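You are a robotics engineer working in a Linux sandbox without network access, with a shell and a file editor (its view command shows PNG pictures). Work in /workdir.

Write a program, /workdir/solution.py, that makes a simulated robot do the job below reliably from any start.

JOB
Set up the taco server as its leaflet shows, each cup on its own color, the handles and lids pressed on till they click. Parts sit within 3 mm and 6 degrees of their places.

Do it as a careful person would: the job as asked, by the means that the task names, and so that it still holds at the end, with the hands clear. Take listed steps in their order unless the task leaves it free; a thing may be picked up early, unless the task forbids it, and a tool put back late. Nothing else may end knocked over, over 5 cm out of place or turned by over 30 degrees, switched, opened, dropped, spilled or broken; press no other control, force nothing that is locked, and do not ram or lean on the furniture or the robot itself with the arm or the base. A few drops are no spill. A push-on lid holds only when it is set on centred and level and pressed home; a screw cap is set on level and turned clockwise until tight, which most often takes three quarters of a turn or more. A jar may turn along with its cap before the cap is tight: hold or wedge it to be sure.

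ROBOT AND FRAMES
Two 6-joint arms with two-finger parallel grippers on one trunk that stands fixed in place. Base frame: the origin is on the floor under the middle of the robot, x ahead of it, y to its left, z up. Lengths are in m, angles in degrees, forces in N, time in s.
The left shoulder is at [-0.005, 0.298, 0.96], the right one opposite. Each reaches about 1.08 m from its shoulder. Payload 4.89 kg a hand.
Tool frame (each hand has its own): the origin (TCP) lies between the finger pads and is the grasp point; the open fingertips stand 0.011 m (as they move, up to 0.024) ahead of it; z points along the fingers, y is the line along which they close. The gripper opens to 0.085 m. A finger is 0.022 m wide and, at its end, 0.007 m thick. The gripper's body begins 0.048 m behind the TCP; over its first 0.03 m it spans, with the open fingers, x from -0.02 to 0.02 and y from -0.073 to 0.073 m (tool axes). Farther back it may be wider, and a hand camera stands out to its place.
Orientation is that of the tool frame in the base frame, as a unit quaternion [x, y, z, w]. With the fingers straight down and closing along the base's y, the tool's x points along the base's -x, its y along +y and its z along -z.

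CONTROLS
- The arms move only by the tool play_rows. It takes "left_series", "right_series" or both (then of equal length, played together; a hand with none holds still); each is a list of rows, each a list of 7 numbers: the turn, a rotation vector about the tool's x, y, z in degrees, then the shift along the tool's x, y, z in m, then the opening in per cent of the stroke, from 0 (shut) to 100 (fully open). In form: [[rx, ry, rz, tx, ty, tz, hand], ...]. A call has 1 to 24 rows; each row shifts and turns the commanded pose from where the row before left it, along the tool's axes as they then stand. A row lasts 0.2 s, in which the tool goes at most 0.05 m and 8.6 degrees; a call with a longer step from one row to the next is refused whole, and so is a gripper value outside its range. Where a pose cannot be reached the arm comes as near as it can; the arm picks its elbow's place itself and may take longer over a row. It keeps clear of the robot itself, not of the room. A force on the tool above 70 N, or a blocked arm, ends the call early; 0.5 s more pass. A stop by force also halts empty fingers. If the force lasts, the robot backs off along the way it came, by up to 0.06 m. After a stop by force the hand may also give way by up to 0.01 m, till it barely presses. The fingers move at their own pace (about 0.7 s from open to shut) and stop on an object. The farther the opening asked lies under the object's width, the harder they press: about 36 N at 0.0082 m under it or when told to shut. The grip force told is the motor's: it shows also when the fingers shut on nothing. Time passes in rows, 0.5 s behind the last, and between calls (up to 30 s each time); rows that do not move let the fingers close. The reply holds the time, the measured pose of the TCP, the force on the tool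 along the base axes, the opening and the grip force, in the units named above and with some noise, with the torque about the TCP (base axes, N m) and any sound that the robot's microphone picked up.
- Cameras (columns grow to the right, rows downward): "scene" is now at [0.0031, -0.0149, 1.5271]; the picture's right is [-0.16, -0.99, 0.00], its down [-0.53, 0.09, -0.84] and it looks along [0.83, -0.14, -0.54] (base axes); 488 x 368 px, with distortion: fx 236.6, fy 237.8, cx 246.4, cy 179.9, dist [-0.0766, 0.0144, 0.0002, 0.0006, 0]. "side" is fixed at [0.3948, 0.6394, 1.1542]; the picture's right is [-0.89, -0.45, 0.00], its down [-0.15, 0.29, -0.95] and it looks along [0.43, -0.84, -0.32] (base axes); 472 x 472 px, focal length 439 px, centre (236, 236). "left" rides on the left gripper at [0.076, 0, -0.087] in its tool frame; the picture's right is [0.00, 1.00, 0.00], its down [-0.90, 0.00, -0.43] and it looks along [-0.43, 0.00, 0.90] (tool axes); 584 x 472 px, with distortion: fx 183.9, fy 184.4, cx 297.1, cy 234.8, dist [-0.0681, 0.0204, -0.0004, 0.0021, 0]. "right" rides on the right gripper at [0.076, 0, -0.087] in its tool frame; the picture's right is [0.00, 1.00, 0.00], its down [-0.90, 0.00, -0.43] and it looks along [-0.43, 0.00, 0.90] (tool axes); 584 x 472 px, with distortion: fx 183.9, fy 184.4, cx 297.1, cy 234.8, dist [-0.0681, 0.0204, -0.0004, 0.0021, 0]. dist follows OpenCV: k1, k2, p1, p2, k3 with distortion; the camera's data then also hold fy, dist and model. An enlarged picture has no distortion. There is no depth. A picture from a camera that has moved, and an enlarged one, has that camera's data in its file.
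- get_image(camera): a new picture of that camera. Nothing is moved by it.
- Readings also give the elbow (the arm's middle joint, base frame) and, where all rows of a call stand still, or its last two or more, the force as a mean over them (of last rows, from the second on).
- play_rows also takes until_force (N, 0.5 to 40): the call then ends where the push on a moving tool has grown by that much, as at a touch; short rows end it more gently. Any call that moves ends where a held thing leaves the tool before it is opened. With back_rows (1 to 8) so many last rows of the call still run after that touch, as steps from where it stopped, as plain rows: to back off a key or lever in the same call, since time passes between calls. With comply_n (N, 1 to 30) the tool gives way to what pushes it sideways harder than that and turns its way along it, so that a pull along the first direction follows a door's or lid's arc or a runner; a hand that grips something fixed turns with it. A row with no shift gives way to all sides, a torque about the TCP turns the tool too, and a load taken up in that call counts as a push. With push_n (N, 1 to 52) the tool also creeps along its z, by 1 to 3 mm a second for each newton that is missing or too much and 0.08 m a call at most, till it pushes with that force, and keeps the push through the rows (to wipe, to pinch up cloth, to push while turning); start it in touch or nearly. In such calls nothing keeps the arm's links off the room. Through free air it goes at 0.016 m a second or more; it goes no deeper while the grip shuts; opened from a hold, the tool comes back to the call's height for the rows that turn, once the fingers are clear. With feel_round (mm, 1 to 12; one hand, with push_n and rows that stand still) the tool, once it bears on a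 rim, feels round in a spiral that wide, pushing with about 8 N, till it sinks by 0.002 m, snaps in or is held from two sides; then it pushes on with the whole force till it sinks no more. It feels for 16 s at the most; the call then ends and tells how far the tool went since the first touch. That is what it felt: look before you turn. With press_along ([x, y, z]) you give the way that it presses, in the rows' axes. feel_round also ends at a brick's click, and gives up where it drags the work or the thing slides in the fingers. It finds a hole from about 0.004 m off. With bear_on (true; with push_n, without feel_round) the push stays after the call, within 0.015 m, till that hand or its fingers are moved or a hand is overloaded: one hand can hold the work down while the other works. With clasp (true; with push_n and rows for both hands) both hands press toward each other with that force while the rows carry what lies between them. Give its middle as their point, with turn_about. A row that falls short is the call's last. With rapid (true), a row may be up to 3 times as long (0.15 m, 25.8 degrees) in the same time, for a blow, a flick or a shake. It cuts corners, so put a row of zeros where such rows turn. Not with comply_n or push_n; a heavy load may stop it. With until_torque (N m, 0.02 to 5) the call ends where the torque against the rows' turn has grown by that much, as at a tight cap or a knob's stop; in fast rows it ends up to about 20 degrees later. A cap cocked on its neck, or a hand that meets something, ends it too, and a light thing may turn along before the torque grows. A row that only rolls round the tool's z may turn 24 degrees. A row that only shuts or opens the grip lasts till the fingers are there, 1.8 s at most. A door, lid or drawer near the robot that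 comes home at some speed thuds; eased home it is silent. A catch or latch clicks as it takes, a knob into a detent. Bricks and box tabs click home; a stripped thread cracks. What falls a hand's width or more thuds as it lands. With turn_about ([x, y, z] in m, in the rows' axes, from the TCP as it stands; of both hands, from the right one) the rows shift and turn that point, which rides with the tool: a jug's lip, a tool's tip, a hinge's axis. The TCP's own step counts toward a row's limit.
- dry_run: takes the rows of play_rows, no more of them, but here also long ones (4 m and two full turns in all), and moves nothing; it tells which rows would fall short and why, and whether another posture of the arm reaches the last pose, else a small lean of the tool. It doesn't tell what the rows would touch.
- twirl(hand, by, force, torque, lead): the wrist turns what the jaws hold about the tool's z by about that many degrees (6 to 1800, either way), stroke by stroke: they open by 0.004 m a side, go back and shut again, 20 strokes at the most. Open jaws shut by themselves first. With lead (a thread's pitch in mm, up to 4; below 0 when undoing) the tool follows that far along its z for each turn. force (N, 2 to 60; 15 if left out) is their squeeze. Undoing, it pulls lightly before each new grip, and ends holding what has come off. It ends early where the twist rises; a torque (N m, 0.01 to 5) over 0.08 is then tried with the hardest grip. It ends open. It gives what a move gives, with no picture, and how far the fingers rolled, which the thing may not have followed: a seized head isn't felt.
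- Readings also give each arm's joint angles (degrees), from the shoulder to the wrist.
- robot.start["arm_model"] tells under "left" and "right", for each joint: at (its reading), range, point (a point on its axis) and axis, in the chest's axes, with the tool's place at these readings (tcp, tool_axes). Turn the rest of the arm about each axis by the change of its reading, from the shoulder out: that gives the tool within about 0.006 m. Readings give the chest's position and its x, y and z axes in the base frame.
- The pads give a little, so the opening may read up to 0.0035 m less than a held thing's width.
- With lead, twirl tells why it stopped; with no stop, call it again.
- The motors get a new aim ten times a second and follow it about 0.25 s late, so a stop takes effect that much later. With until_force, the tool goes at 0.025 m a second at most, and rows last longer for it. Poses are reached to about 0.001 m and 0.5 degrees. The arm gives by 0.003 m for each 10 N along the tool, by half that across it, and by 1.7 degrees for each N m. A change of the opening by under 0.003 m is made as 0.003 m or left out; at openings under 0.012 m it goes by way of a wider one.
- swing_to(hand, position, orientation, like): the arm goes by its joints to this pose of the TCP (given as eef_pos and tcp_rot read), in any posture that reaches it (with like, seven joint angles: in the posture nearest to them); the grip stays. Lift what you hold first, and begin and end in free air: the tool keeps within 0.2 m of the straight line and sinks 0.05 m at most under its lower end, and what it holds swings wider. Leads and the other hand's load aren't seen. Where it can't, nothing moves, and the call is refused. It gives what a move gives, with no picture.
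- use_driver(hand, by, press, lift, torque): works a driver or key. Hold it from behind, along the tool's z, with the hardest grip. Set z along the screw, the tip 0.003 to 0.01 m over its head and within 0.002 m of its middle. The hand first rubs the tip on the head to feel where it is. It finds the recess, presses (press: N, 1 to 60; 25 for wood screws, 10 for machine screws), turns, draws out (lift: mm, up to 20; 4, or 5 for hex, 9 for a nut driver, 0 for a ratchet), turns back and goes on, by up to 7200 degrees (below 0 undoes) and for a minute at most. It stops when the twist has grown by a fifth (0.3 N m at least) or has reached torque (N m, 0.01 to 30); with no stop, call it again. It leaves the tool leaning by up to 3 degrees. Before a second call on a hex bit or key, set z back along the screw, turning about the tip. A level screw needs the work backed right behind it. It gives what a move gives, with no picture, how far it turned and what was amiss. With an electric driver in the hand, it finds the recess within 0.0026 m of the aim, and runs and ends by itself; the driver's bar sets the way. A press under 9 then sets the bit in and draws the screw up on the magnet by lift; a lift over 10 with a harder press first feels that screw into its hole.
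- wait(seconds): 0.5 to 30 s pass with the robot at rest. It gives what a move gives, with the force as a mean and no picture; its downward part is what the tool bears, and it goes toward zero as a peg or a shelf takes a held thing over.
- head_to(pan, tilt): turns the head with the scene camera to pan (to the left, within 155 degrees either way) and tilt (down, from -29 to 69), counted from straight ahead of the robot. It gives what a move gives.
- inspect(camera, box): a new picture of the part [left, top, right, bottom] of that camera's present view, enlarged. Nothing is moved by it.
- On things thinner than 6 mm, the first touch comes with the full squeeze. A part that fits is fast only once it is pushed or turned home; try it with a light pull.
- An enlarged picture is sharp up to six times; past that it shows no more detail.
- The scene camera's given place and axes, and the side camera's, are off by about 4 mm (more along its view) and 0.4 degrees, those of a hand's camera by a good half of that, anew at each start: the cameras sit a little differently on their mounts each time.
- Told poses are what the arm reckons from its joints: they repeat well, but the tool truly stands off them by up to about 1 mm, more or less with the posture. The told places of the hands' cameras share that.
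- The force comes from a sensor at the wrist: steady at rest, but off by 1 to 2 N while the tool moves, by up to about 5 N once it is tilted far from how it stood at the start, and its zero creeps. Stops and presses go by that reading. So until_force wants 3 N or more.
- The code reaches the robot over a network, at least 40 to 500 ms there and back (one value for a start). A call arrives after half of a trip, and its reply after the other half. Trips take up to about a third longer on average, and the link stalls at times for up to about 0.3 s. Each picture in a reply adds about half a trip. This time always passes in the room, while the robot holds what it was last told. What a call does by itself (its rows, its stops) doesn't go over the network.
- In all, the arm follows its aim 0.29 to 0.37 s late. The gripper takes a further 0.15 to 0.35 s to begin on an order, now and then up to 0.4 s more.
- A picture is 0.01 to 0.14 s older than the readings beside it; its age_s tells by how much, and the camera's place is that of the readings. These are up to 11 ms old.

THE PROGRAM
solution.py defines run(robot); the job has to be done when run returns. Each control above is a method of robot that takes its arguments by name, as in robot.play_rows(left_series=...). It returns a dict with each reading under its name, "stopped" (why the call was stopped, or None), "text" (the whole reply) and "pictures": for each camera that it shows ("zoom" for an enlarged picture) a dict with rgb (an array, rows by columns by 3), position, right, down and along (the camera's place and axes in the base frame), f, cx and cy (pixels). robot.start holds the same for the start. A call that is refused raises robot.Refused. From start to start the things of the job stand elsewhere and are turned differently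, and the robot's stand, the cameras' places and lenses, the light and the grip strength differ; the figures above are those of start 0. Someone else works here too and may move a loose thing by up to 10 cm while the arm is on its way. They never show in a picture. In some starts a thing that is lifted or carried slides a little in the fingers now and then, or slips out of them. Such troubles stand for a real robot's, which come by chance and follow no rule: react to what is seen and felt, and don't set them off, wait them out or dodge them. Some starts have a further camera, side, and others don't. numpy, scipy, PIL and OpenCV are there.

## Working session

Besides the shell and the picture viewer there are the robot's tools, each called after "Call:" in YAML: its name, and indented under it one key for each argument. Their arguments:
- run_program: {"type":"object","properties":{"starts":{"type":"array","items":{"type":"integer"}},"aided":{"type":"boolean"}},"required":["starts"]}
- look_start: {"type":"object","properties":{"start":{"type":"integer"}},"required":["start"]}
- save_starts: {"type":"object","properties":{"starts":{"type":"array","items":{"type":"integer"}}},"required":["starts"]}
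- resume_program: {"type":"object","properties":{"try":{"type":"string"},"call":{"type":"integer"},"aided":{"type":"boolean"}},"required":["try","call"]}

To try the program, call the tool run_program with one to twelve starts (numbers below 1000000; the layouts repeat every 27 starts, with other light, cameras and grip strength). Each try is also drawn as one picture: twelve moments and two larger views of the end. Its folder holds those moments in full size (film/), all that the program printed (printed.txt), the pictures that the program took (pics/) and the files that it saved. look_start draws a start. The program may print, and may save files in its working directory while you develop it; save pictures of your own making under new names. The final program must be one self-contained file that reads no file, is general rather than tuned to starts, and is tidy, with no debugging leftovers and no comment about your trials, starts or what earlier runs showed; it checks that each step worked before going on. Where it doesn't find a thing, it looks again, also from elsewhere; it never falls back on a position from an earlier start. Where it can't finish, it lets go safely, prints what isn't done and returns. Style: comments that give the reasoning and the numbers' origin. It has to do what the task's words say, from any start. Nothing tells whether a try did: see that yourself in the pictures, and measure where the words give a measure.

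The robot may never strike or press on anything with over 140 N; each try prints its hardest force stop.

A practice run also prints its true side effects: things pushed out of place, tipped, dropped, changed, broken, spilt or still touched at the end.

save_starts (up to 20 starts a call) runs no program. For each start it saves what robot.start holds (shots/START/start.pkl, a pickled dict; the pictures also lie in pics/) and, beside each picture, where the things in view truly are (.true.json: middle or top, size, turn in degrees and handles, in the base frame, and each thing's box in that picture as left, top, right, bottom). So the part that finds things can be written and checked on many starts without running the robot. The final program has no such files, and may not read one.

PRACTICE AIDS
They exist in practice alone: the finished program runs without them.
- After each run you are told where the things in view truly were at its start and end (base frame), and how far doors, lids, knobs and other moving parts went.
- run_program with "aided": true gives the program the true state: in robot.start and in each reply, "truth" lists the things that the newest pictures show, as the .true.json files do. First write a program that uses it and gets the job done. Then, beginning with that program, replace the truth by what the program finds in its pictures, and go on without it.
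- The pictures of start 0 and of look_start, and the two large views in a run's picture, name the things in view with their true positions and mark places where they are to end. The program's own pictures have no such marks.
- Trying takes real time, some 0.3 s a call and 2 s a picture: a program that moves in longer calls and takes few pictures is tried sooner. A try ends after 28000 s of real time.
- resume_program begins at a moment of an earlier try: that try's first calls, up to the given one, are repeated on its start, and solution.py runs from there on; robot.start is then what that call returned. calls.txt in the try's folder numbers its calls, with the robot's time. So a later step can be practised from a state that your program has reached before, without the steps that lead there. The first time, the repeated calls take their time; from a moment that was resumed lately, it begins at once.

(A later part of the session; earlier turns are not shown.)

```bash
cd /workdir && cat src/e_arm.py src/f_room.py
```

```text
# --------------------------------------------------------------------------
# The robot
# --------------------------------------------------------------------------

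STROKE = 85.3 * MM
PAD_HALF_WIDTH = 11 * MM
ROW_SHIFT, ROW_TURN, ROWS_A_CALL = 0.04, 8.0, 24  # a little under what play_rows allows


def tip_ahead(opening):
    """How far the fingertips stand ahead of the TCP: they swing on links 57 mm long."""
    return np.sqrt(0.057 ** 2 - (opening / 2 - 0.006) ** 2) - 0.0325


def hand_boxes(opening):
    """Boxes round the gripper in the tool's frame, as measured in pictures of it."""
    tip, half = tip_ahead(opening) / MM, opening / 2 / MM
    boxes = [((-19, -48 - 0.7 * half, tip - 75), (19, 48 + 0.7 * half, tip - 60)),  # links
             ((-20, -64 - 0.3 * half, -100), (20, 64 + 0.3 * half, tip - 75)),
             ((-38, -38, -220), (38, 38, -90)),    # body
             ((-56, -17, -126), (-30, 17, -80)),   # the box on its back
             ((84, -17, -125), (100, 17, -82)),    # camera
             ((38, -17, -125), (84, 17, -91))]
    for side in (1, -1):
        for wide, inner, outer, back, front in ((11, 0, 6.5, 38, 0),      # pad
                                                (7.5, 6.5, 13.5, 45, 7),  # its carrier
                                                (14, 0, 32, 60, 42)):     # knuckle
            low, high = sorted((side * (half + inner), side * (half + outer)))
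            boxes.append(((-wide, low, tip - back), (wide, high, tip - front)))
    return np.array(boxes) * MM


def between(start, end, step=ROW_SHIFT, long_way=False):
    """Poses from start (left out) to end, at most one row apart.

    The turn about the vertical is made on its own, so that what is held stays upright.
    """
    change = end[:3, :3] @ start[:3, :3].T
    yaw = np.degrees(np.arctan2(change[1, 0] - change[0, 1], change[0, 0] + change[1, 1]))
    rest = six_of(turn(Z, -yaw) @ end @ inv(start))[3:]
    yaw -= long_way * np.copysign(360, yaw)
    way = place_of(end) - place_of(start)
    count = int(max(norm(way) / step, np.hypot(yaw, norm(rest)) / ROW_TURN)) + 1
    share = np.arange(1, count + 1) / count
    return moved_to(turn(Z, yaw * share) @ turn(rest, share) @ start,
                    place_of(start) + share[:, None] * way)


class Camera:
    """A camera's lens and place, so as to ask for the enlarged picture of some points."""

    SHARPEST = 6  # an enlarged picture gains no detail past this

    def __init__(self, rig, name, arm=None):
        self.rig, self.name, self.arm = rig, name, arm
        self.lens = rig.robot.start['pictures'][name]
        self.size = np.array(self.lens['rgb'].shape[1::-1])
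        self.mount = inv(self.carrier) @ camera_pose(self.lens)
        self.error = np.eye(4)  # from its told pose to its true one
        self.trued = False

    @property
    def carrier(self):
        return self.arm.pose if self.arm else np.eye(4)

    def view(self, points):
        lens = self.lens
        local = carry(inv(self.carrier @ self.mount @ self.error), points)
        flat = np.clip(local[:, :2] / np.maximum(local[:, 2:], 0.01), -2, 2)
        k1, k2 = lens.get('dist', (0, 0))[:2]
        square = dot(flat, flat)[:, None]
        pixels = (lens['cx'], lens['cy']) + lens['f'] * flat * (1 + square * (k1 + k2 * square))
        low, high = np.clip([pixels.min(0), pixels.max(0)], 0, self.size)
        half = max(((high - low) / self.size).max(), 1 / self.SHARPEST) * self.size / 2
        middle = np.clip((low + high) / 2, half, self.size - half)
        box = [int(round(v)) for v in (*(middle - half), *(middle + half))]
        picture = self.rig.robot.inspect(camera=self.name, box=box)['pictures']['zoom']
        return View(picture, camera_pose(picture) @ self.error, self.rig.screens())


class Arm:
    """One arm with its gripper and its camera."""

    LEAST_ELBOW = 9    # nearer to full stretch the arm follows its rows badly
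    WRIST_RANGE = 173  # its stop is at 175

    def __init__(self, rig, side):
        self.rig, self.side = rig, side
        model = rig.robot.start['arm_model'][side]
        joints = np.array(model['point']) + rig.readings['chest position']
        across, tool = unit(model['axis'][1]), unit(model['axis'][6])
        self.root = joints[0]
        self.upper = norm(np.cross(joints[3] - joints[1], across))
        self.fore = norm(np.cross(joints[4] - joints[3], across))
        # The upper arm, the forearm and the hand each swing in a plane of their own.
        self.planes = (joints[[1, 3, 5]] - self.root) @ across
        to_tcp = np.array(model['tcp']) - model['point'][5]
        self.wrist_link, self.hand_length = norm(np.cross(to_tcp, tool)), abs(to_tcp @ tool)
        self.aim, self.opening = self.pose, self.width  # as last asked for
        self.camera = Camera(rig, side, self)
        # The part in the hand, its pose in the tool's frame, and its width between the pads.
        self.held = self.hold = self.held_width = None

    def reading(self, name):
        return self.rig.readings[f'{self.side}_{name}']

    @property
    def pose(self):
        pose = shift(self.reading('eef_pos'))
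        pose[:3, :3] = Rotation.from_quat(self.reading('tcp_rot')).as_matrix()
        return pose

    @property
    def width(self):
        return self.reading('width')

    @property
    def is_holding(self):
        """Empty jaws press only when they are shut; at rest the force reads under 0.4 N."""
        return self.width > 2 * MM and self.reading('gripper_force') > 0.7

    def posture(self, poses):
        """The arm, elbow up, for tool poses: its links, its wrist's roll, and its strain.

        A link is a capsule: two ends and a radius. The strain grows toward the
        joints' limits and is infinite where the arm does not get there.
        """
        tcp, along = place_of(poses), poses[..., :3, 2]
        hand = tcp - self.hand_length * along
        away = hand - self.root
        distance = np.maximum(norm(away[..., :2]), 0.15)
        bearing = np.radians(heading(away)) - np.arcsin(self.planes[2] / distance)
        out = np.stack([np.cos(bearing), np.sin(bearing), 0 * bearing], -1)
        across = np.cross(Z, out)
        link = unit(np.cross(along, across))
        middle = hand - self.wrist_link * link
        wrist = middle + (self.planes[1] - self.planes[2]) * across
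        far, high = dot(wrist - self.root, out), (wrist - self.root)[..., 2]
        stretch = np.hypot(far, high)
        bend = (stretch ** 2 - self.upper ** 2 - self.fore ** 2) / (2 * self.upper * self.fore)
        rise = np.arctan2(high, far) + np.arccos(np.clip(
            (stretch ** 2 + self.upper ** 2 - self.fore ** 2) / (2 * stretch * self.upper), -1, 1))
        upper = self.upper * (np.cos(rise)[..., None] * out + np.sin(rise)[..., None] * Z)
        shoulder = self.root + self.planes[0] * across
        elbow = self.root + self.planes[1] * across + upper
        back = -poses[..., :3, 0]
        roll = np.degrees(np.arctan2(dot(np.cross(link, back), along), dot(link, back)))
        to_spare = np.minimum(np.degrees(np.arccos(np.clip(bend, -1, 1))) - self.LEAST_ELBOW,
                              self.WRIST_RANGE - np.abs(roll))
        reached = (to_spare > 0) & (far > 0.1) & (np.abs(dot(along, across)) < 0.9)
        links = [(shoulder, shoulder + upper, 0.07), (shoulder + upper, elbow, 0.07),
                 (elbow, wrist, 0.05), (wrist + 0.02 * unit(wrist - middle), middle, 0.045),
                 (middle - 0.02 * link, hand, 0.045), (hand - 0.02 * along, tcp - 0.17 * along, 0.04)]
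        return links, roll, np.where(reached, np.maximum(25 - to_spare, 0) ** 2 / 15, np.inf)

    def spheres(self, poses):
        """Centres and radii of spheres that cover the arm from its elbow on."""
        links = self.posture(poses)[0][1:]
        centres = [a + share * (b - a) for a, b, _ in links for share in (0, 0.25, 0.5, 0.75, 1)]
        return np.stack(centres, -2), np.repeat([link[2] for link in links], 5)

    def screens(self):
        """The arm as boxes that hide things from the cameras."""
        screens = [(self.pose, hand_boxes(self.width))]
        for a, b, radius in self.posture(self.pose)[0]:
            box = np.outer((-0.72, 0.72), [radius] * 3) + [0 * Z, norm(b - a) * Z]
            screens.append((shift(a) @ turn_onto(Z + 1e-6 * X, b - a), [box]))
        return screens

    def play(self, steps, **options):
        """Play steps of six numbers (shift, turn). Gives the reason of a stop, if any."""
        hand = float(np.clip(100 * self.opening / STROKE, 0, 100))
        rows = [[*map(float, step[3:]), *map(float, step[:3]), hand] for step in steps]
        for first in range(0, len(rows), ROWS_A_CALL):
            series = {f'{self.side}_series': rows[first:first + ROWS_A_CALL]}
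            stopped = self.rig.note(self.rig.robot.play_rows(**series, **options))
            if stopped:
                return stopped
        return None

    def follow(self, poses, settle=1, **options):
        """Go through the poses, a row for each."""
        path = [self.aim, *poses]
        steps = [six_of(inv(a) @ b) for a, b in zip(path, path[1:])]
        stopped = self.play(steps + [np.zeros(6)] * settle, **options)
        # Rows go on from the commanded pose, which the tool misses by half a millimetre at
        # random. Only a stop, giving way or falling short puts that pose where the tool is.
        miss = six_of(inv(path[-1]) @ self.pose)
        gave_way = stopped or 'push_n' in options or norm(miss[:3]) > 3 * MM
        self.aim = path[-1] @ motion(miss * (1 if gave_way else 0.25))
        return stopped

    def move(self, pose, step=0.02, **options):
        return self.follow(between(self.aim, pose, step), **options)

    def nudge(self, way, step=0.02, **options):
        return self.move(shift(way) @ self.aim, step, **options)

    def push(self, way, force, seconds=1.0, **options):
        """Creep along a direction till the tool pushes with that force."""
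        along = [float(v) for v in swing(inv(self.pose), way)]
        return self.follow([], int(seconds / 0.2), push_n=force, press_along=along, **options)

    def jaws(self, opening):
        self.opening = opening
        return self.play([np.zeros(6)])


class Rig:
    """The robot with its newest readings."""

    def __init__(self, robot):
        self.robot = robot
        self.readings = dict(robot.start)
        self.clicked = False  # has a snap fit been heard since this was last reset?
        self.arms = [Arm(self, 'right'), Arm(self, 'left')]
        self.head = Camera(self, 'scene')

    def note(self, reply):
        self.readings.update(reply)
        self.clicked |= 'snap' in str(reply.get('heard'))
        return reply.get('stopped')

    def screens(self):
        return [screen for arm in self.arms for screen in arm.screens()]

    def other(self, arm):
        return self.arms[arm is self.arms[0]]

    def face(self, point):
        """Turn the head to a point."""
        way = point - place_of(self.head.mount)
        tilt = np.clip(90 - angle_between(way, -Z), 0, 68)
        self.note(self.robot.head_to(pan=float(heading(way)), tilt=float(tilt)))
        self.head.mount = camera_pose(self.robot.get_image(camera='scene')['pictures']['scene'])


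# --------------------------------------------------------------------------
# The table, what stands on it, and ways through it
# --------------------------------------------------------------------------

CELL = 4 * MM


def skin(shape):
    """Points on a part's surface, each with a radius, for keeping clear of it."""
    radii = np.abs(shape.wire[:, 12])
    points = [np.c_[shape.wire[:, :3], radii][radii < 6 * MM]]
    step = max(6 * MM, shape.radius / 25)
    for low, high in shape.solids:
        grid = lattice(*[np.linspace(a, b, int((b - a) / step) + 2) for a, b in zip(low, high)])
        grid = grid[(grid[:, 2] == high[2]) | (grid[:, 0] == low[0])]  # its top and its front
        if shape.round_about == 2:
            grid = grid[norm(grid[:, :2]) <= high[0]]
        points.append(np.c_[grid, np.zeros(len(grid))])
    return np.vstack(points)


def gap_to(cloud, pose, boxes, enough):
    """The least distance from boxes at a pose to the cloud, or enough if it is more."""
    local = carry(inv(pose), cloud[:, :3])
    reach = enough + cloud[:, 3:]
    near = ((local > boxes[:, 0].min(0) - reach) & (local < boxes[:, 1].max(0) + reach)).all(1)
    if not near.any():
        return enough
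    beyond = np.maximum(boxes[:, 0] - local[near, None], local[near, None] - boxes[:, 1])
    distance = norm(np.maximum(beyond, 0)) + np.minimum(beyond.max(-1), 0)
    return min(enough, (distance.min(1) - cloud[near, 3]).min())


class Part:
    """One part of the kit and where it was last seen."""

    def __init__(self, shape, pose):
        self.shape, self.pose = shape, pose
        self.skin = skin(shape)
        self.seated = False

    @property
    def middle(self):
        return carry(self.pose, self.shape.middle)

    def cloud(self, pose=None):
        return np.c_[carry(self.pose if pose is None else pose, self.skin[:, :3]), self.skin[:, 3]]

    def surround(self, margin):
        """The corners of a box round the part, for aiming a camera."""
        return carry(self.pose, corners_of([self.shape.bounds + [[-margin], [margin]]]))


class Room:
    """The table top as a grid of cells, the parts on it, and the walls along its far edges."""

    GRID_X, GRID_Y = np.arange(0.3, 1.5, CELL), np.arange(-1.2, 0.9, CELL)
    HOLDER_HEIGHT = 30 * MM  # the dividers' stand and the shells' rack are no higher

    def __init__(self, rig):
        self.rig = rig
        self.height = 0.74  # a usual table, until the base on it is measured
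        self.base, self.parts = None, []
        self.walls = []  # (a point on it, its normal into the room)
        self.clutter = np.zeros((0, 4))
        self.top = self.bare = self.low = np.zeros((len(self.GRID_X), len(self.GRID_Y)), bool)

    @property
    def cells(self):
        return lattice(self.GRID_X, self.GRID_Y, [self.height]).reshape(*self.top.shape, 3)

    def find_edges(self, view):
        """Outline the table. Its back and its right end are taken for walls."""
        shown, index = view.spot(carry(inv(view.pose), self.cells))
        table = ndimage.binary_opening(shown & view.colours['table'][index], iterations=4)
        labels, _ = ndimage.label(table)
        sizes = np.bincount(labels[table])
        table &= sizes[labels] > 0.1 * sizes.max()
        corners = cv2.boxPoints(cv2.minAreaRect(self.cells[table][:, :2].astype(np.float32)))
        corners = np.c_[corners, np.zeros(4)]
        sides = [((a + b) / 2, unit(corners.mean(0) - (a + b) / 2))
                 for a, b in zip(corners, np.roll(corners, 1, 0))]
        self.top = np.all([(self.cells - point) @ normal > 0 for point, normal in sides], 0)
        self.walls = [max(sides, key=lambda side: side[1] @ way) for way in (Y, -X)]

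    def find_clutter(self, views):
        """Map all that is no known part. Space is empty where a view shows the table through it."""
        def sightings(points):
            empty, filled = np.zeros((2, *points.shape[:-1]), bool)
            for view in views:
                shown, index = view.spot(carry(inv(view.pose), points))
                table = ndimage.binary_opening(view.colours['table'])[index]
                empty, filled = empty | (shown & table), filled | shown
            return empty, filled & ~empty

        self.bare, covered = sightings(self.cells)
        self.bare &= self.top
        covered &= ndimage.binary_erosion(self.top, iterations=3)
        covered = ndimage.binary_opening(covered & (self.distance_from(self.parts) > 6 * MM))
        columns = self.cells[:, :, None] + np.arange(0, 0.16, 2 * CELL)[:, None] * Z
        solid = np.zeros(columns.shape[:-1], bool)
        solid[covered] = np.cumprod(~sightings(columns[covered])[0], 1)
        # No view shows the table through the space over a wide holder.
        holders = [part for part in self.parts if part.shape in (BASE, DIVIDER, SHELL)]
        self.low = self.low | (self.distance_from(holders) < 0.1)
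        solid &= ~self.low[..., None] | (columns[..., 2] < self.height + self.HOLDER_HEIGHT)
        points = columns[solid & ~ndimage.binary_erosion(solid, border_value=1)]
        self.clutter = np.c_[points, np.full(len(points), CELL)]

    def distance_from(self, parts):
        """Each cell's distance from the nearest of the parts, seen from above."""
        points = np.vstack([part.cloud() for part in parts])
        edges = [np.r_[grid, grid[-1] + CELL] - CELL / 2 for grid in (self.GRID_X, self.GRID_Y)]
        return ndimage.distance_transform_edt(np.histogram2d(*points.T[:2], edges)[0] == 0) * CELL

    def put_base(self, pose):
        """Note where the base is; what sits on it goes along."""
        change = pose @ inv(self.base.pose)
        for part in self.parts:
            if part is self.base or part.seated:
                part.pose = change @ part.pose

    @property
    def landmark(self):
        """The wire model by which the base is measured."""
        dividers = sum(part.seated and part.shape is DIVIDER for part in self.parts)
        return RACK if dividers == len(SLOTS_X) else BASE

    def is_on_base(self, point):
        return (np.abs(carry(inv(self.base.pose), point)) < BASE.bounds[1])[:2].all()

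    def obstacles(self, but=None):
        return np.vstack([self.clutter, *[part.cloud() for part in self.parts if part is not but]])

    def screens(self, but=None):
        """The boxes that may hide a part. What sits in the base also hides its hole's rim."""
        rim = np.array([[-1], [1]]) * 2 * MM * (but is self.base)
        return [(part.pose, part.shape.solids + rim * (-0.2 if part.shape is DIVIDER else 1))
                for part in self.parts if part is not but]

    def allows(self, arm, poses, mind_other=False, leeway=0.0):
        """Which tool poses does the arm reach without coming near a wall (or the other arm)?"""
        allowed = np.isfinite(arm.posture(poses)[2])
        centres, radii = arm.spheres(poses)
        hand = carry(poses, corners_of(hand_boxes(STROKE)[:6]))
        allowed = allowed & (centres[..., 2] - radii > self.height + 0.06).all(-1)
        for point, normal in self.walls:
            allowed = allowed & ((centres - point) @ normal > radii + 0.02 - leeway).all(-1)
            allowed = allowed & ((hand - point) @ normal > 0.004 - 0.5 * leeway).all(-1)
        if mind_other:
            other = self.rig.other(arm)
            theirs = np.vstack([other.spheres(other.pose)[0], place_of(other.pose)])
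            ours = np.concatenate([centres, hand], -2)
            allowed = allowed & (norm(ours[..., None, :] - theirs) > 0.13).all((-1, -2))
        return allowed

    def clearance(self, pose, opening, cloud, enough, load=None):
        """The gap round the hand (and its load: a shape and its pose in the hand), up to enough."""
        bodies = [(pose, hand_boxes(opening))]
        if load:
            bodies.append((pose @ load[1], np.array(load[0].solids)))
        corners = np.vstack([carry(at, corners_of(boxes)) for at, boxes in bodies])
        local = carry(inv(self.base.pose), corners)
        over_base = local[(np.abs(local[:, :2]) < BASE.bounds[1, :2]).all(1), 2]
        over_table = corners[:, 2] - self.height + 1.5 * MM  # the fingertips may graze it
        return min(*[gap_to(cloud, *body, enough) for body in bodies], *over_base, *over_table)

    def raised(self, arm, pose, height):
        """The pose lifted to that height, and drawn toward the shoulder if it has to be."""
        pose = shift(Z * max(0.0, height - pose[2, 3])) @ pose
        inward = unit((arm.root - place_of(pose)) * (1, 1, 0))
        poses = shift(np.arange(0, 0.1, 0.005)[:, None] * inward) @ pose
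        return poses[np.argmax(self.allows(arm, poses))]

    def eased(self, arm, pose):
        """The pose drawn in to the table's front, where the wrist can turn all the way round."""
        poses = moved_to(turn(Z, span(60, 10)) @ pose, (0.68, 0.6 * arm.root[1], pose[2, 3]))
        return poses[np.argmin(np.abs(arm.posture(poses)[1] - 0.8 * arm.posture(pose)[1]))]

    def route(self, arm, goal):
        """The lowest way to the goal that passes everything by 15 mm: up, across and down."""
        start, room, cloud = arm.aim, 0.015, self.obstacles(but=arm.held)
        load = arm.held and (arm.held.shape, arm.hold)
        opening = max(arm.width, arm.opening)
        needed = [min(self.clearance(end, opening, cloud, room, load) - 2 * MM, 0.01)
                  for end in (start, goal)]
        for height in max(start[2, 3], goal[2, 3]) + np.arange(0, 0.25, 0.01):
            up, over = self.raised(arm, start, height), self.raised(arm, goal, height)
            for stops, long_way in itertools.product(
                    ([up, over], [self.eased(arm, up), self.eased(arm, over)]), (False, True)):
                legs = [(start, up, needed[0]), (up, stops[0], room), (*stops, room),
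                        (stops[1], over, room), (over, goal, needed[1])]
                legs = [(between(a, b, long_way=long_way and i == 2), gap)
                        for i, (a, b, gap) in enumerate(legs) if i == 0 or not np.allclose(a, b, atol=1e-5)]
                path = np.concatenate([poses for poses, _ in legs])
                # The first leg may be leaving a tight spot.
                if (self.allows(arm, path[len(legs[0][0]) - 1:], mind_other=True, leeway=5 * MM).all()
                        and np.abs(np.diff(arm.posture(path)[1])).max(initial=0) < 90
                        and all(self.clearance(pose, opening, cloud, gap, load) >= gap
                                for poses, gap in legs[::-1] for pose in poses)):
                    # A standing row ends each leg, or the arm would cut the corner.
                    return [pose for poses, _ in legs for pose in (*poses, poses[-1])]
        raise Setback(f'the {arm.side} arm finds no clear way')

    def travel(self, arm, goal):
        stopped = arm.follow(self.route(arm, goal))
        if stopped or norm(place_of(goal) - place_of(arm.pose)) > 0.01:
            raise Setback(f'the {arm.side} arm did not get there: {stopped}')

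    def lookout(self, arm, point, distance, toward=-Z, spins=(0, 45, -45, 90, -90)):
        """A tool pose from which the hand's camera sees a point, as nearly along toward as can be."""
        out = unit((point - arm.root) * (1, 1, 0))
        spin, lean, sway, off_axis = lattice(spins, range(0, 50, 10), (0, 15, -15, 30, -30),
                                             (-15, -5, 5, 15)).T
        poses = (turn(np.cross(out, Z), lean) @ turn(out, sway) @ turn_onto(-Z, toward)
                 @ turn(Z, spin) @ DOWN)
        # The fingers come into the picture 30 degrees off the tool's axis.
        sight = np.einsum('nij,nj->ni', poses[:, :3, :3], swing(turn(-Y, off_axis), Z))
        poses = moved_to(poses, point - distance * sight - swing(poses, place_of(arm.camera.mount)))
        cost = (angle_between(sight, toward) + 0.1 * np.abs(spin - spins[0])
                + 0.2 * (lean + np.abs(sway)) + 0.5 * np.abs(off_axis - 5))
        cost[~self.allows(arm, poses)] = np.inf
        cloud = self.obstacles()
        for i in np.argsort(cost):
            if np.isfinite(cost[i]) and self.clearance(poses[i], STROKE, cloud, 0.02) >= 0.02:
                return poses[i]
        raise Setback(f'the {arm.side} camera finds no place to look from')
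```

```bash
cd /workdir && cat src/g_survey.py src/h_grips.py src/i_seats.py
```

```text
# --------------------------------------------------------------------------
# Looking over the table
# --------------------------------------------------------------------------

# Large parts come first: each one that is found hides false matches of the smaller ones.
KIT = {BOARD: 1, DIVIDER: 4, SHELL: 3, SPOON: 3, **dict.fromkeys(CUPS.values(), 1),
       ROD: 1, HANDLE: 2, LID: 3}
# From here neither arm hides the table from the head's camera.
PARKED = {'right': (0.32, -0.5, 1.0), 'left': (0.45, 0.5, 1.05)}


class Survey:
    """Keeps the room's model up to date."""

    def __init__(self, room):
        self.room, self.rig = room, room.rig
        self.stale = True  # is a new look over the table due?
        self.mirages = []  # sightings that a close look did not bear out
        self.dropped = set()  # the shapes of which a part has slipped: it may lie on the base

    def park(self, arm):
        if norm(place_of(arm.pose) - PARKED[arm.side]) > 0.02:
            self.room.travel(arm, shift(PARKED[arm.side]) @ DOWN)

    def begin(self):
        """Find the table, the leaflets and the base, and true up the cameras on the base."""
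        room, head = self.room, self.rig.head
        for arm in self.rig.arms[::-1]:
            arm.move(shift(PARKED[arm.side]) @ DOWN, ROW_SHIFT)
        for y in (-0.3, 0.0, -0.6, 0.3):
            self.rig.face(np.array([0.8, y, room.height]))
            wide = head.view(lattice((0.5, 1.4), (y - 0.8, y + 0.8), [room.height]))
            room.find_edges(wide)
            guesses = candidates(BASE, [wide], room.cells[room.top], (), 6 * MM)
            if any(self.seek_base(place_of(guess)) for guess in distinct(guesses, BASE, 2)):
                break
        else:
            raise Setback('the base is not in sight')
        self.note_leaflets(wide)
        self.measure_base(self.rig.arms[0])
        self.true_up(head)
        wide.pose = wide.pose @ head.error
        room.find_edges(wide)
        self.note_leaflets(wide)

    def note_leaflets(self, view):
        room = self.room
        fits = find(LEAFLET, [view], room.cells[room.top], 2)[:2]
        room.parts = [room.base] + [Part(LEAFLET, fit.pose) for fit in fits]

    def seek_base(self, near):
        """Look for the base with the head's camera, round a place."""
        room = self.room
        view = self.rig.head.view(near + lattice((-0.2, 0.2), (-0.27, 0.27), [0]))
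        places = room.cells[room.top & (norm(room.cells - near) < 0.15)]
        fits = find(room.landmark, [view], places, 1, hints=[room.base.pose] if room.base else ())
        if not fits or fits[0].score < 0.3:
            return False
        x, y, _ = place_of(fits[0].pose)
        level = shift((x, y, room.height)) @ turn(Z, heading(swing(fits[0].pose, X))) @ BASE.rests[0]
        room.base = room.base or Part(BASE, level)
        room.put_base(level)
        return True

    def measure_base(self, arm):
        """Measure how the hand's camera sits, and with it the base and the table's height."""
        room, views = self.room, []
        for spin, lean in ((0, (0, -25)), (0, (0, 0)), (150, (15, 0)), (-150, (-15, 0))):
            toward = swing(turn(np.r_[lean, 0]), -Z)
            room.travel(arm, room.lookout(arm, room.base.middle, 0.25, toward, (spin,)))
            views.append(arm.camera.view(room.base.surround(0.015)))
        pose = home_in(BASE, room.base.pose[None], views, (0.01, 0.01, 0.01, 0, 0, 1))
        arm.camera.error, pose = mount_error(views, pose)
        arm.camera.trued = True
        room.put_base(pose)
        room.height = pose[2, 3] - BASE_THICK * MM

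    def true_up(self, camera):
        """Measure how a camera sits, from one view of the base, whose pose is known."""
        room = self.room
        if camera.arm:
            room.travel(camera.arm, room.lookout(camera.arm, room.base.middle, 0.3))
        view = camera.view(room.base.surround(0.02))
        told = view.pose
        camera.trued = self.align(view, (4 * MM, 4 * MM, 8 * MM, 0.4, 0.4, 0.4))
        camera.error = inv(told) @ view.pose

    def align(self, view, slack):
        """Correct the pose of a view so that it shows the base where it is."""
        shape, base = self.room.landmark, self.room.base.pose
        screens = self.room.screens(but=self.room.base)
        seen = home_in(shape, base[None], [view], (*[2 * slack[0]] * 3, 0, 0, slack[5]))
        fit = Fit(shape, seen, [view], slack, view.pose, screens=screens, expected=base)
        if fit.score > 0.4:
            view.pose = base @ inv(fit.pose) @ view.pose
        return fit.score > 0.4

    def views_on_base(self, arm, points):
        """Views of some points from a hand and from the head, with the base measured anew."""
        room = self.room
        near, far = arm.camera.view(points), self.rig.head.view(points)
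        fit = best_fit(room.landmark, room.base.pose, [near], (4 * MM, 4 * MM, 0, 0, 0, 1),
                       (1 * MM, 1 * MM, 0.5 * MM, 0.05, 0.05, 0.2), room.screens(but=room.base),
                       shift(points.mean(0)))
        if fit.score < 0.4:
            raise Lost('the base is not where it was')
        room.put_base(fit.pose)
        return [near, far] if self.align(far, (1 * MM, 1 * MM, 1e-5, 1e-3, 1e-3, 0.05)) else [near]

    def take_stock(self, stagger=0.0):
        """Find all loose parts, in views from the head and from above. They lie round the base."""
        room, arm = self.room, self.rig.arms[0]
        for each in self.rig.arms:
            self.park(each)
        if len(room.parts) > 3:
            self.seek_base(room.base.middle)
        cells = room.cells[room.top]
        front, right = cells.min(0)[:2]
        bounds = np.linspace(right, room.base.middle[1] + 0.55 + abs(stagger), 5)
        tiles = [lattice(front + np.array(xs), ys, (room.height, room.height + 0.06))
                 for i, ys in enumerate(zip(bounds - 0.02, bounds[1:] + 0.02))
                 for xs in ((0, 0.32), (0.27, 0.59))[::(-1) ** i]]
        views = [self.rig.head.view(tile) for tile in tiles]
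        for tile in tiles:
            middle = tile.mean(0)
            room.travel(arm, room.lookout(arm, middle + (stagger, stagger, 0), 0.3))
            views.append(arm.camera.view(middle + lattice((-0.16, 0.16), (-0.18, 0.18), [0])))
        self.sort_out(views)
        self.stale = False

    def sort_out(self, views):
        room, hints = self.room, {}
        room.parts = [part for part in room.parts if part.seated or part.shape in (BASE, LEAFLET)]
        fresh = room.parts
        on_base = room.distance_from([room.base]) < 6 * MM
        places = room.cells + Z * BASE_THICK * MM * on_base[..., None]
        for shape, count in KIT.items():
            for view in views:
                view.block([(part.pose, part.shape.solids) for part in fresh])
            count -= sum(part.shape is shape for part in room.parts)
            possible = room.top & (~on_base | (shape in self.dropped))
            fits = count and find(shape, views, places[possible], count, room.screens(),
                                  hints.get(shape, ()))
            fresh = [Part(shape, fit.pose) for fit in sorted(fits or (), key=self.doubt)[:count]]
            room.parts = room.parts + fresh
            if shape is BOARD and fresh:
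                hints = {shape: fresh[0].pose @ poses for shape, poses in ON_THE_BOARD.items()}
        room.find_clutter(views)

    def doubt(self, fit):
        middle = carry(fit.pose, fit.shape.middle)
        failures = sum(part.shape is fit.shape and norm(part.middle - middle) < 0.015
                       for part in self.mirages)
        return -fit.score * 0.5 ** failures


# --------------------------------------------------------------------------
# Ways to hold the parts, and the choice among them
# --------------------------------------------------------------------------

# The tool's pose in the part's frame, the part's width there, and how much it is to be avoided.
Grip = namedtuple('Grip', 'pose width cost')
# One arm takes a part with one grip and brings it to the goal, a pose of the part.
Transfer = namedtuple('Transfer', 'arm grip goal cost')
STAND_OFF = 0.05  # the hand comes and goes along its fingers, from this far off
LIFT = 0.025      # enough to draw any part out of its holder
TILTS = span(45, 7.5)


def pinches(point, across, inward, width, bite, tilts=TILTS, cost=0):
    """Grips that close along across on a point, and reach past it by bite along inward (mm).

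    The hand may tilt about the line of closing; the point then lies toward the pads' corner.
    """
    for tilt, spin in itertools.product(tilts, (1, -1)):
        along = swing(turn(across, tilt), inward)
        to_corner = -np.sign(tilt) * np.cross(across, along)
        aside = min(abs(tilt) / 45, 1) * max(PAD_HALF_WIDTH - 0.7 * bite * MM, 0)
        behind = (bite * MM - (PAD_HALF_WIDTH - aside) * (to_corner @ inward)) / (along @ inward)
        tcp = np.multiply(point, MM) - aside * to_corner + (behind - tip_ahead(width * MM)) * along
        yield Grip(frame(tcp, spin * np.cross(across, along), spin * across, along),
                   width * MM, cost + abs(tilt) ** 2 / 50)


def rod_grips():
    """The rod is held close to its knob. On the board only the pads' corners fit in there."""
    for roll in (0, 7.5):
        _, across, up = turn(X, roll)[:3, :3].T
        yield from pinches((-15.5, 0, 0), across, -up, 6, 3.8, (0, -36, -45))


def handle_grips():
    bar, both_legs = (0, 0, HANDLE_BAR), 2 * HANDLE_LEG + 9.8
    for roll in TILTS:
        across, _, up = turn(Y, roll)[:3, :3].T
        yield from pinches(bar, across, -up, 9.8, 9, TILTS[::2], roll ** 2 / 50)
    yield from pinches((0, 0, 22), Y, -Z, both_legs, 14, cost=15)
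    # A lying handle is taken aslant by its legs, so that a quarter turn stands it up.
    # A steeper grip only serves to lay it down where there is more room.
    for flip in HANDLE.alike:
        down = -(HANDLE.rests[-1] @ flip)[2, :3]
        tilts = np.r_[TILTS, np.sign(down[0]) * np.array([51, 57])]
        yield from pinches((0, 0, 17), Y, down, both_legs, 5, tilts)
        for y in (0, -12, 12):
            yield from pinches((0, y, HANDLE_BAR), np.cross(down, Y), down, 9.8, 4, cost=20 + abs(y))
        for side in (1, -1):
            yield from pinches((0, side * HANDLE_LEG, 17), Y, down, 9.8, 5, tilts, 50)
            yield from pinches((0, side * 27.5, 29.5), unit(np.cross(down, (0, side, -1))), down,
                               13, 4.5, (-50, -40, -30, 30, 40, 50), 80)  # across the bend


def spoon_grips():
    yield from pinches((0, 0, 93), Y, -Z, 4.4, 24)
    for across in swing(turn(Z, np.arange(0, 360, 15)), X):
        yield from pinches((0, 0, 53), across, np.cross(across, Z), 8, 4, (40, 50, 58), 30)


def shell_grips():
    top = (0, 0, SHELL_HEIGHT)
    for roll in (0, 8, -8):  # less than its walls lean out by, so the pads still meet the rims
        across, _, up = turn(Y, roll)[:3, :3].T
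        yield from pinches(top, across, -up, 34.3, 11, cost=10 * abs(roll))
    # Between two other shells there is room for the pads, but not for their carriers.
    yield from pinches(top, X, -Z, 34.3, 6.5, cost=25)


def round_grips(shape, grips):
    """The grips from all round a round part."""
    grips = list(grips)
    return [grip._replace(pose=spin @ grip.pose) for spin in shape.alike for grip in grips]


GRIPS = {
    DIVIDER: list(pinches((0, 0, 42), X, -Z, 6, 18)),
    ROD: round_grips(ROD, rod_grips()),
    HANDLE: list(handle_grips()),
    LID: round_grips(LID, pinches((0, 0, LID_KNOB_TOP), Y, -Z, 17.5, 11, span(55, 11))),
    SPOON: list(spoon_grips()),
    SHELL: list(shell_grips()),
    **{cup: round_grips(cup, pinches((0, 0, CUP_HEIGHT), Y, -Z, 54, 16, span(55, 11)))
       for cup in CUPS.values()},
}


class Planner:
    """Chooses the arm and the grip that bring a part to its goal."""

    # The gap left on either side of the part as the fingers pass it, and what a tight one costs.
    GAPS = ((6 * MM, 0), (4 * MM, 8), (2.5 * MM, 20), (1.5 * MM, 45))

    def __init__(self, room, part, failed_grips=()):
        self.room, self.part, self.failed_grips = room, part, failed_grips
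        self.cloud = room.obstacles(but=part)

    def opening(self, tool, width):
        """The widest opening with which the hand comes and goes there, and its cost."""
        cloud = self.cloud[norm(self.cloud[:, :3] - place_of(tool)) < 0.25]

        def clear(back, opening):
            gap = 0.7 * MM + 0.05 * back
            return self.room.clearance(tool @ shift(-back * Z), opening, cloud, gap) >= gap

        for gap, cost in self.GAPS if clear(0, width) else ():
            opening = np.clip(width + 2 * gap, 12 * MM, STROKE)  # the jaws overshoot smaller ones
            if all(clear(back, opening) for back in np.linspace(0, STAND_OFF, 4)):
                return opening, cost
        return None, np.inf

    def strain(self, arm, tools, outward):
        """The arm's strain on its way to the tool poses and off along outward."""
        stops = np.array([tools, tools @ shift(-STAND_OFF * Z), shift(outward) @ tools])
        return np.where(self.room.allows(arm, stops), arm.posture(stops)[2], np.inf).max(0)

    def screening(self, arm, tools, point):
        """By how many millimetres, up to 20, the arm comes too near the head's sight of a point."""
        centres, radii = arm.spheres(tools)
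        beside = norm(np.cross(centres - point, unit(place_of(self.room.rig.head.mount) - point)))
        return np.clip(20 - (beside - radii).min(-1) / MM, 0, 20)

    def direct(self, start, goal, outward=LIFT * Z):
        """The best transfer from one pose to another, which is entered against outward."""
        grips, goals = GRIPS[self.part.shape], goal @ np.array(self.part.shape.alike)
        poses = np.array([grip.pose for grip in grips])
        takes, leaves = start @ poses, goals @ poses[:, None]
        prices = [grip.cost + 15 * sum(grip is other for other in self.failed_grips) for grip in grips]
        over_goal = carry(goal, self.part.shape.middle) + outward
        # The right arm has all of the base in easy reach, and its camera is trued up already.
        costs = np.array([
            (self.strain(arm, takes, LIFT * Z) + prices)[:, None]
            + self.strain(arm, leaves, outward) + 40 * (arm.side == 'left')
            + 0.5 * self.screening(arm, shift(outward) @ leaves, over_goal)
            + 0.02 * (np.abs(arm.posture(takes)[1])[:, None] + np.abs(arm.posture(leaves)[1]))
            for arm in self.room.rig.arms])
        costs += 40 * (2 + takes[:, None, 2, 2] + leaves[..., 2, 2])  # upright is best
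        best, tightness = Transfer(None, None, None, np.inf), {}
        for a, g, k in zip(*np.unravel_index(np.argsort(costs, axis=None)[:1500], costs.shape)):
            if costs[a, g, k] >= best.cost:
                break
            if g not in tightness:
                tightness[g] = self.opening(takes[g], grips[g].width)[1]
            cost = costs[a, g, k] + tightness[g]
            if cost < best.cost:
                cost += self.opening(leaves[g, k], grips[g].width)[1]
            if cost < best.cost:
                best = Transfer(self.room.rig.arms[a], grips[g], goals[k], cost)
        return best if best.arm else None

    def free_poses(self):
        """Poses in which the part can rest on bare table, the roomiest first."""
        room, shape = self.room, self.part.shape
        others = [part for part in room.parts if part is not self.part]
        space = np.minimum(ndimage.distance_transform_edt(room.bare) * CELL, room.distance_from(others))
        rest = shape.rests[-1]
        rest = shift(-carry(rest, shape.middle) * (1, 1, 0)) @ rest
        space[norm(room.cells - room.rig.arms[0].root) > 0.95] = 0
        yaws = np.arange(0, 360, 360 if shape.round_about == 2 else 30)
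        for _ in range(12):
            if space.max() < 0.8 * shape.radius:
                return
            spot = room.cells.reshape(-1, 3)[np.argmax(space)]
            yield from shift(spot) @ turn(Z, yaws) @ rest
            space[norm(room.cells - spot) < 0.05] = 0

    def staged(self, goal, outward):
        """A transfer to a free place, from where a new grip brings the part to the goal."""
        found = []
        for pose in self.free_poses():
            second = self.direct(pose, goal, outward)
            first = second and self.direct(self.part.pose, pose)
            if first:
                found.append(first._replace(cost=first.cost + second.cost))
            if len(found) > 5:
                break
        return min(found, key=lambda transfer: transfer.cost, default=None)


# --------------------------------------------------------------------------
# The places on the base
# --------------------------------------------------------------------------

class Seat:
    """A part's place in the base's frame. The part goes into it by depth, against outward."""

    def __init__(self, shape, place, depth, outward=Z, short=0, snap=0):
        self.shape, self.pose = shape, shift(np.multiply(place, MM))
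        self.depth, self.outward = depth * MM, outward
        self.short = short * MM  # the hand lets go this far before the end
        self.snap = snap * MM    # the last stretch, which takes a press
        self.part = None
        self.clicked = self.doubted = self.done = False

    def misfit(self, base):
        """How far its part is from the place, and by what angle it is turned from it."""
        shape, pose = self.shape, inv(base.pose @ self.pose) @ self.part.pose
        angle = min(norm(six_of(pose @ alike)[3:]) for alike in shape.alike)
        if shape.round_about is not None:
            angle = np.degrees(np.arccos(min(pose[shape.round_about, shape.round_about], 1)))
        return norm(carry(pose, shape.middle) - shape.middle), angle


def seats_in_order():
    """All places, step by step as on the leaflet."""
    bays = np.convolve(SLOTS_X, (0.5, 0.5), 'valid')
    lid_height = CUP_HEIGHT - WELL_DEPTH - LID_SKIRT
    return [
        [Seat(DIVIDER, (x, 0, 0), 10) for x in SLOTS_X[::-1]],
        # The knob is heavy: let go of sooner, the rod would lever a divider out of its slot.
        [Seat(ROD, (SLOTS_X[-1] + 3, ROD_Y, ROD_Z), ROD_SHAFT, X, short=42)],
        [Seat(HANDLE, (x, 0, 0), HANDLE_PIN, snap=8) for x in (-HANDLE_X, HANDLE_X)],
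        [Seat(CUPS[colour], (WELL_X, y, -WELL_DEPTH), WELL_DEPTH) for colour, y in WELLS_Y.items()],
        [Seat(LID, (WELL_X, y, lid_height), LID_SKIRT, snap=4) for y in WELLS_Y.values()],
        [Seat(SPOON, (SPOON_X, y, -SPOON_DEPTH), SPOON_DEPTH) for y in WELLS_Y.values()],
        # The middle shell comes last, so that only one has to go in beside others.
        [Seat(SHELL, (x, 0, 0), 30) for x in bays[[0, 2, 1]]],
    ]
```

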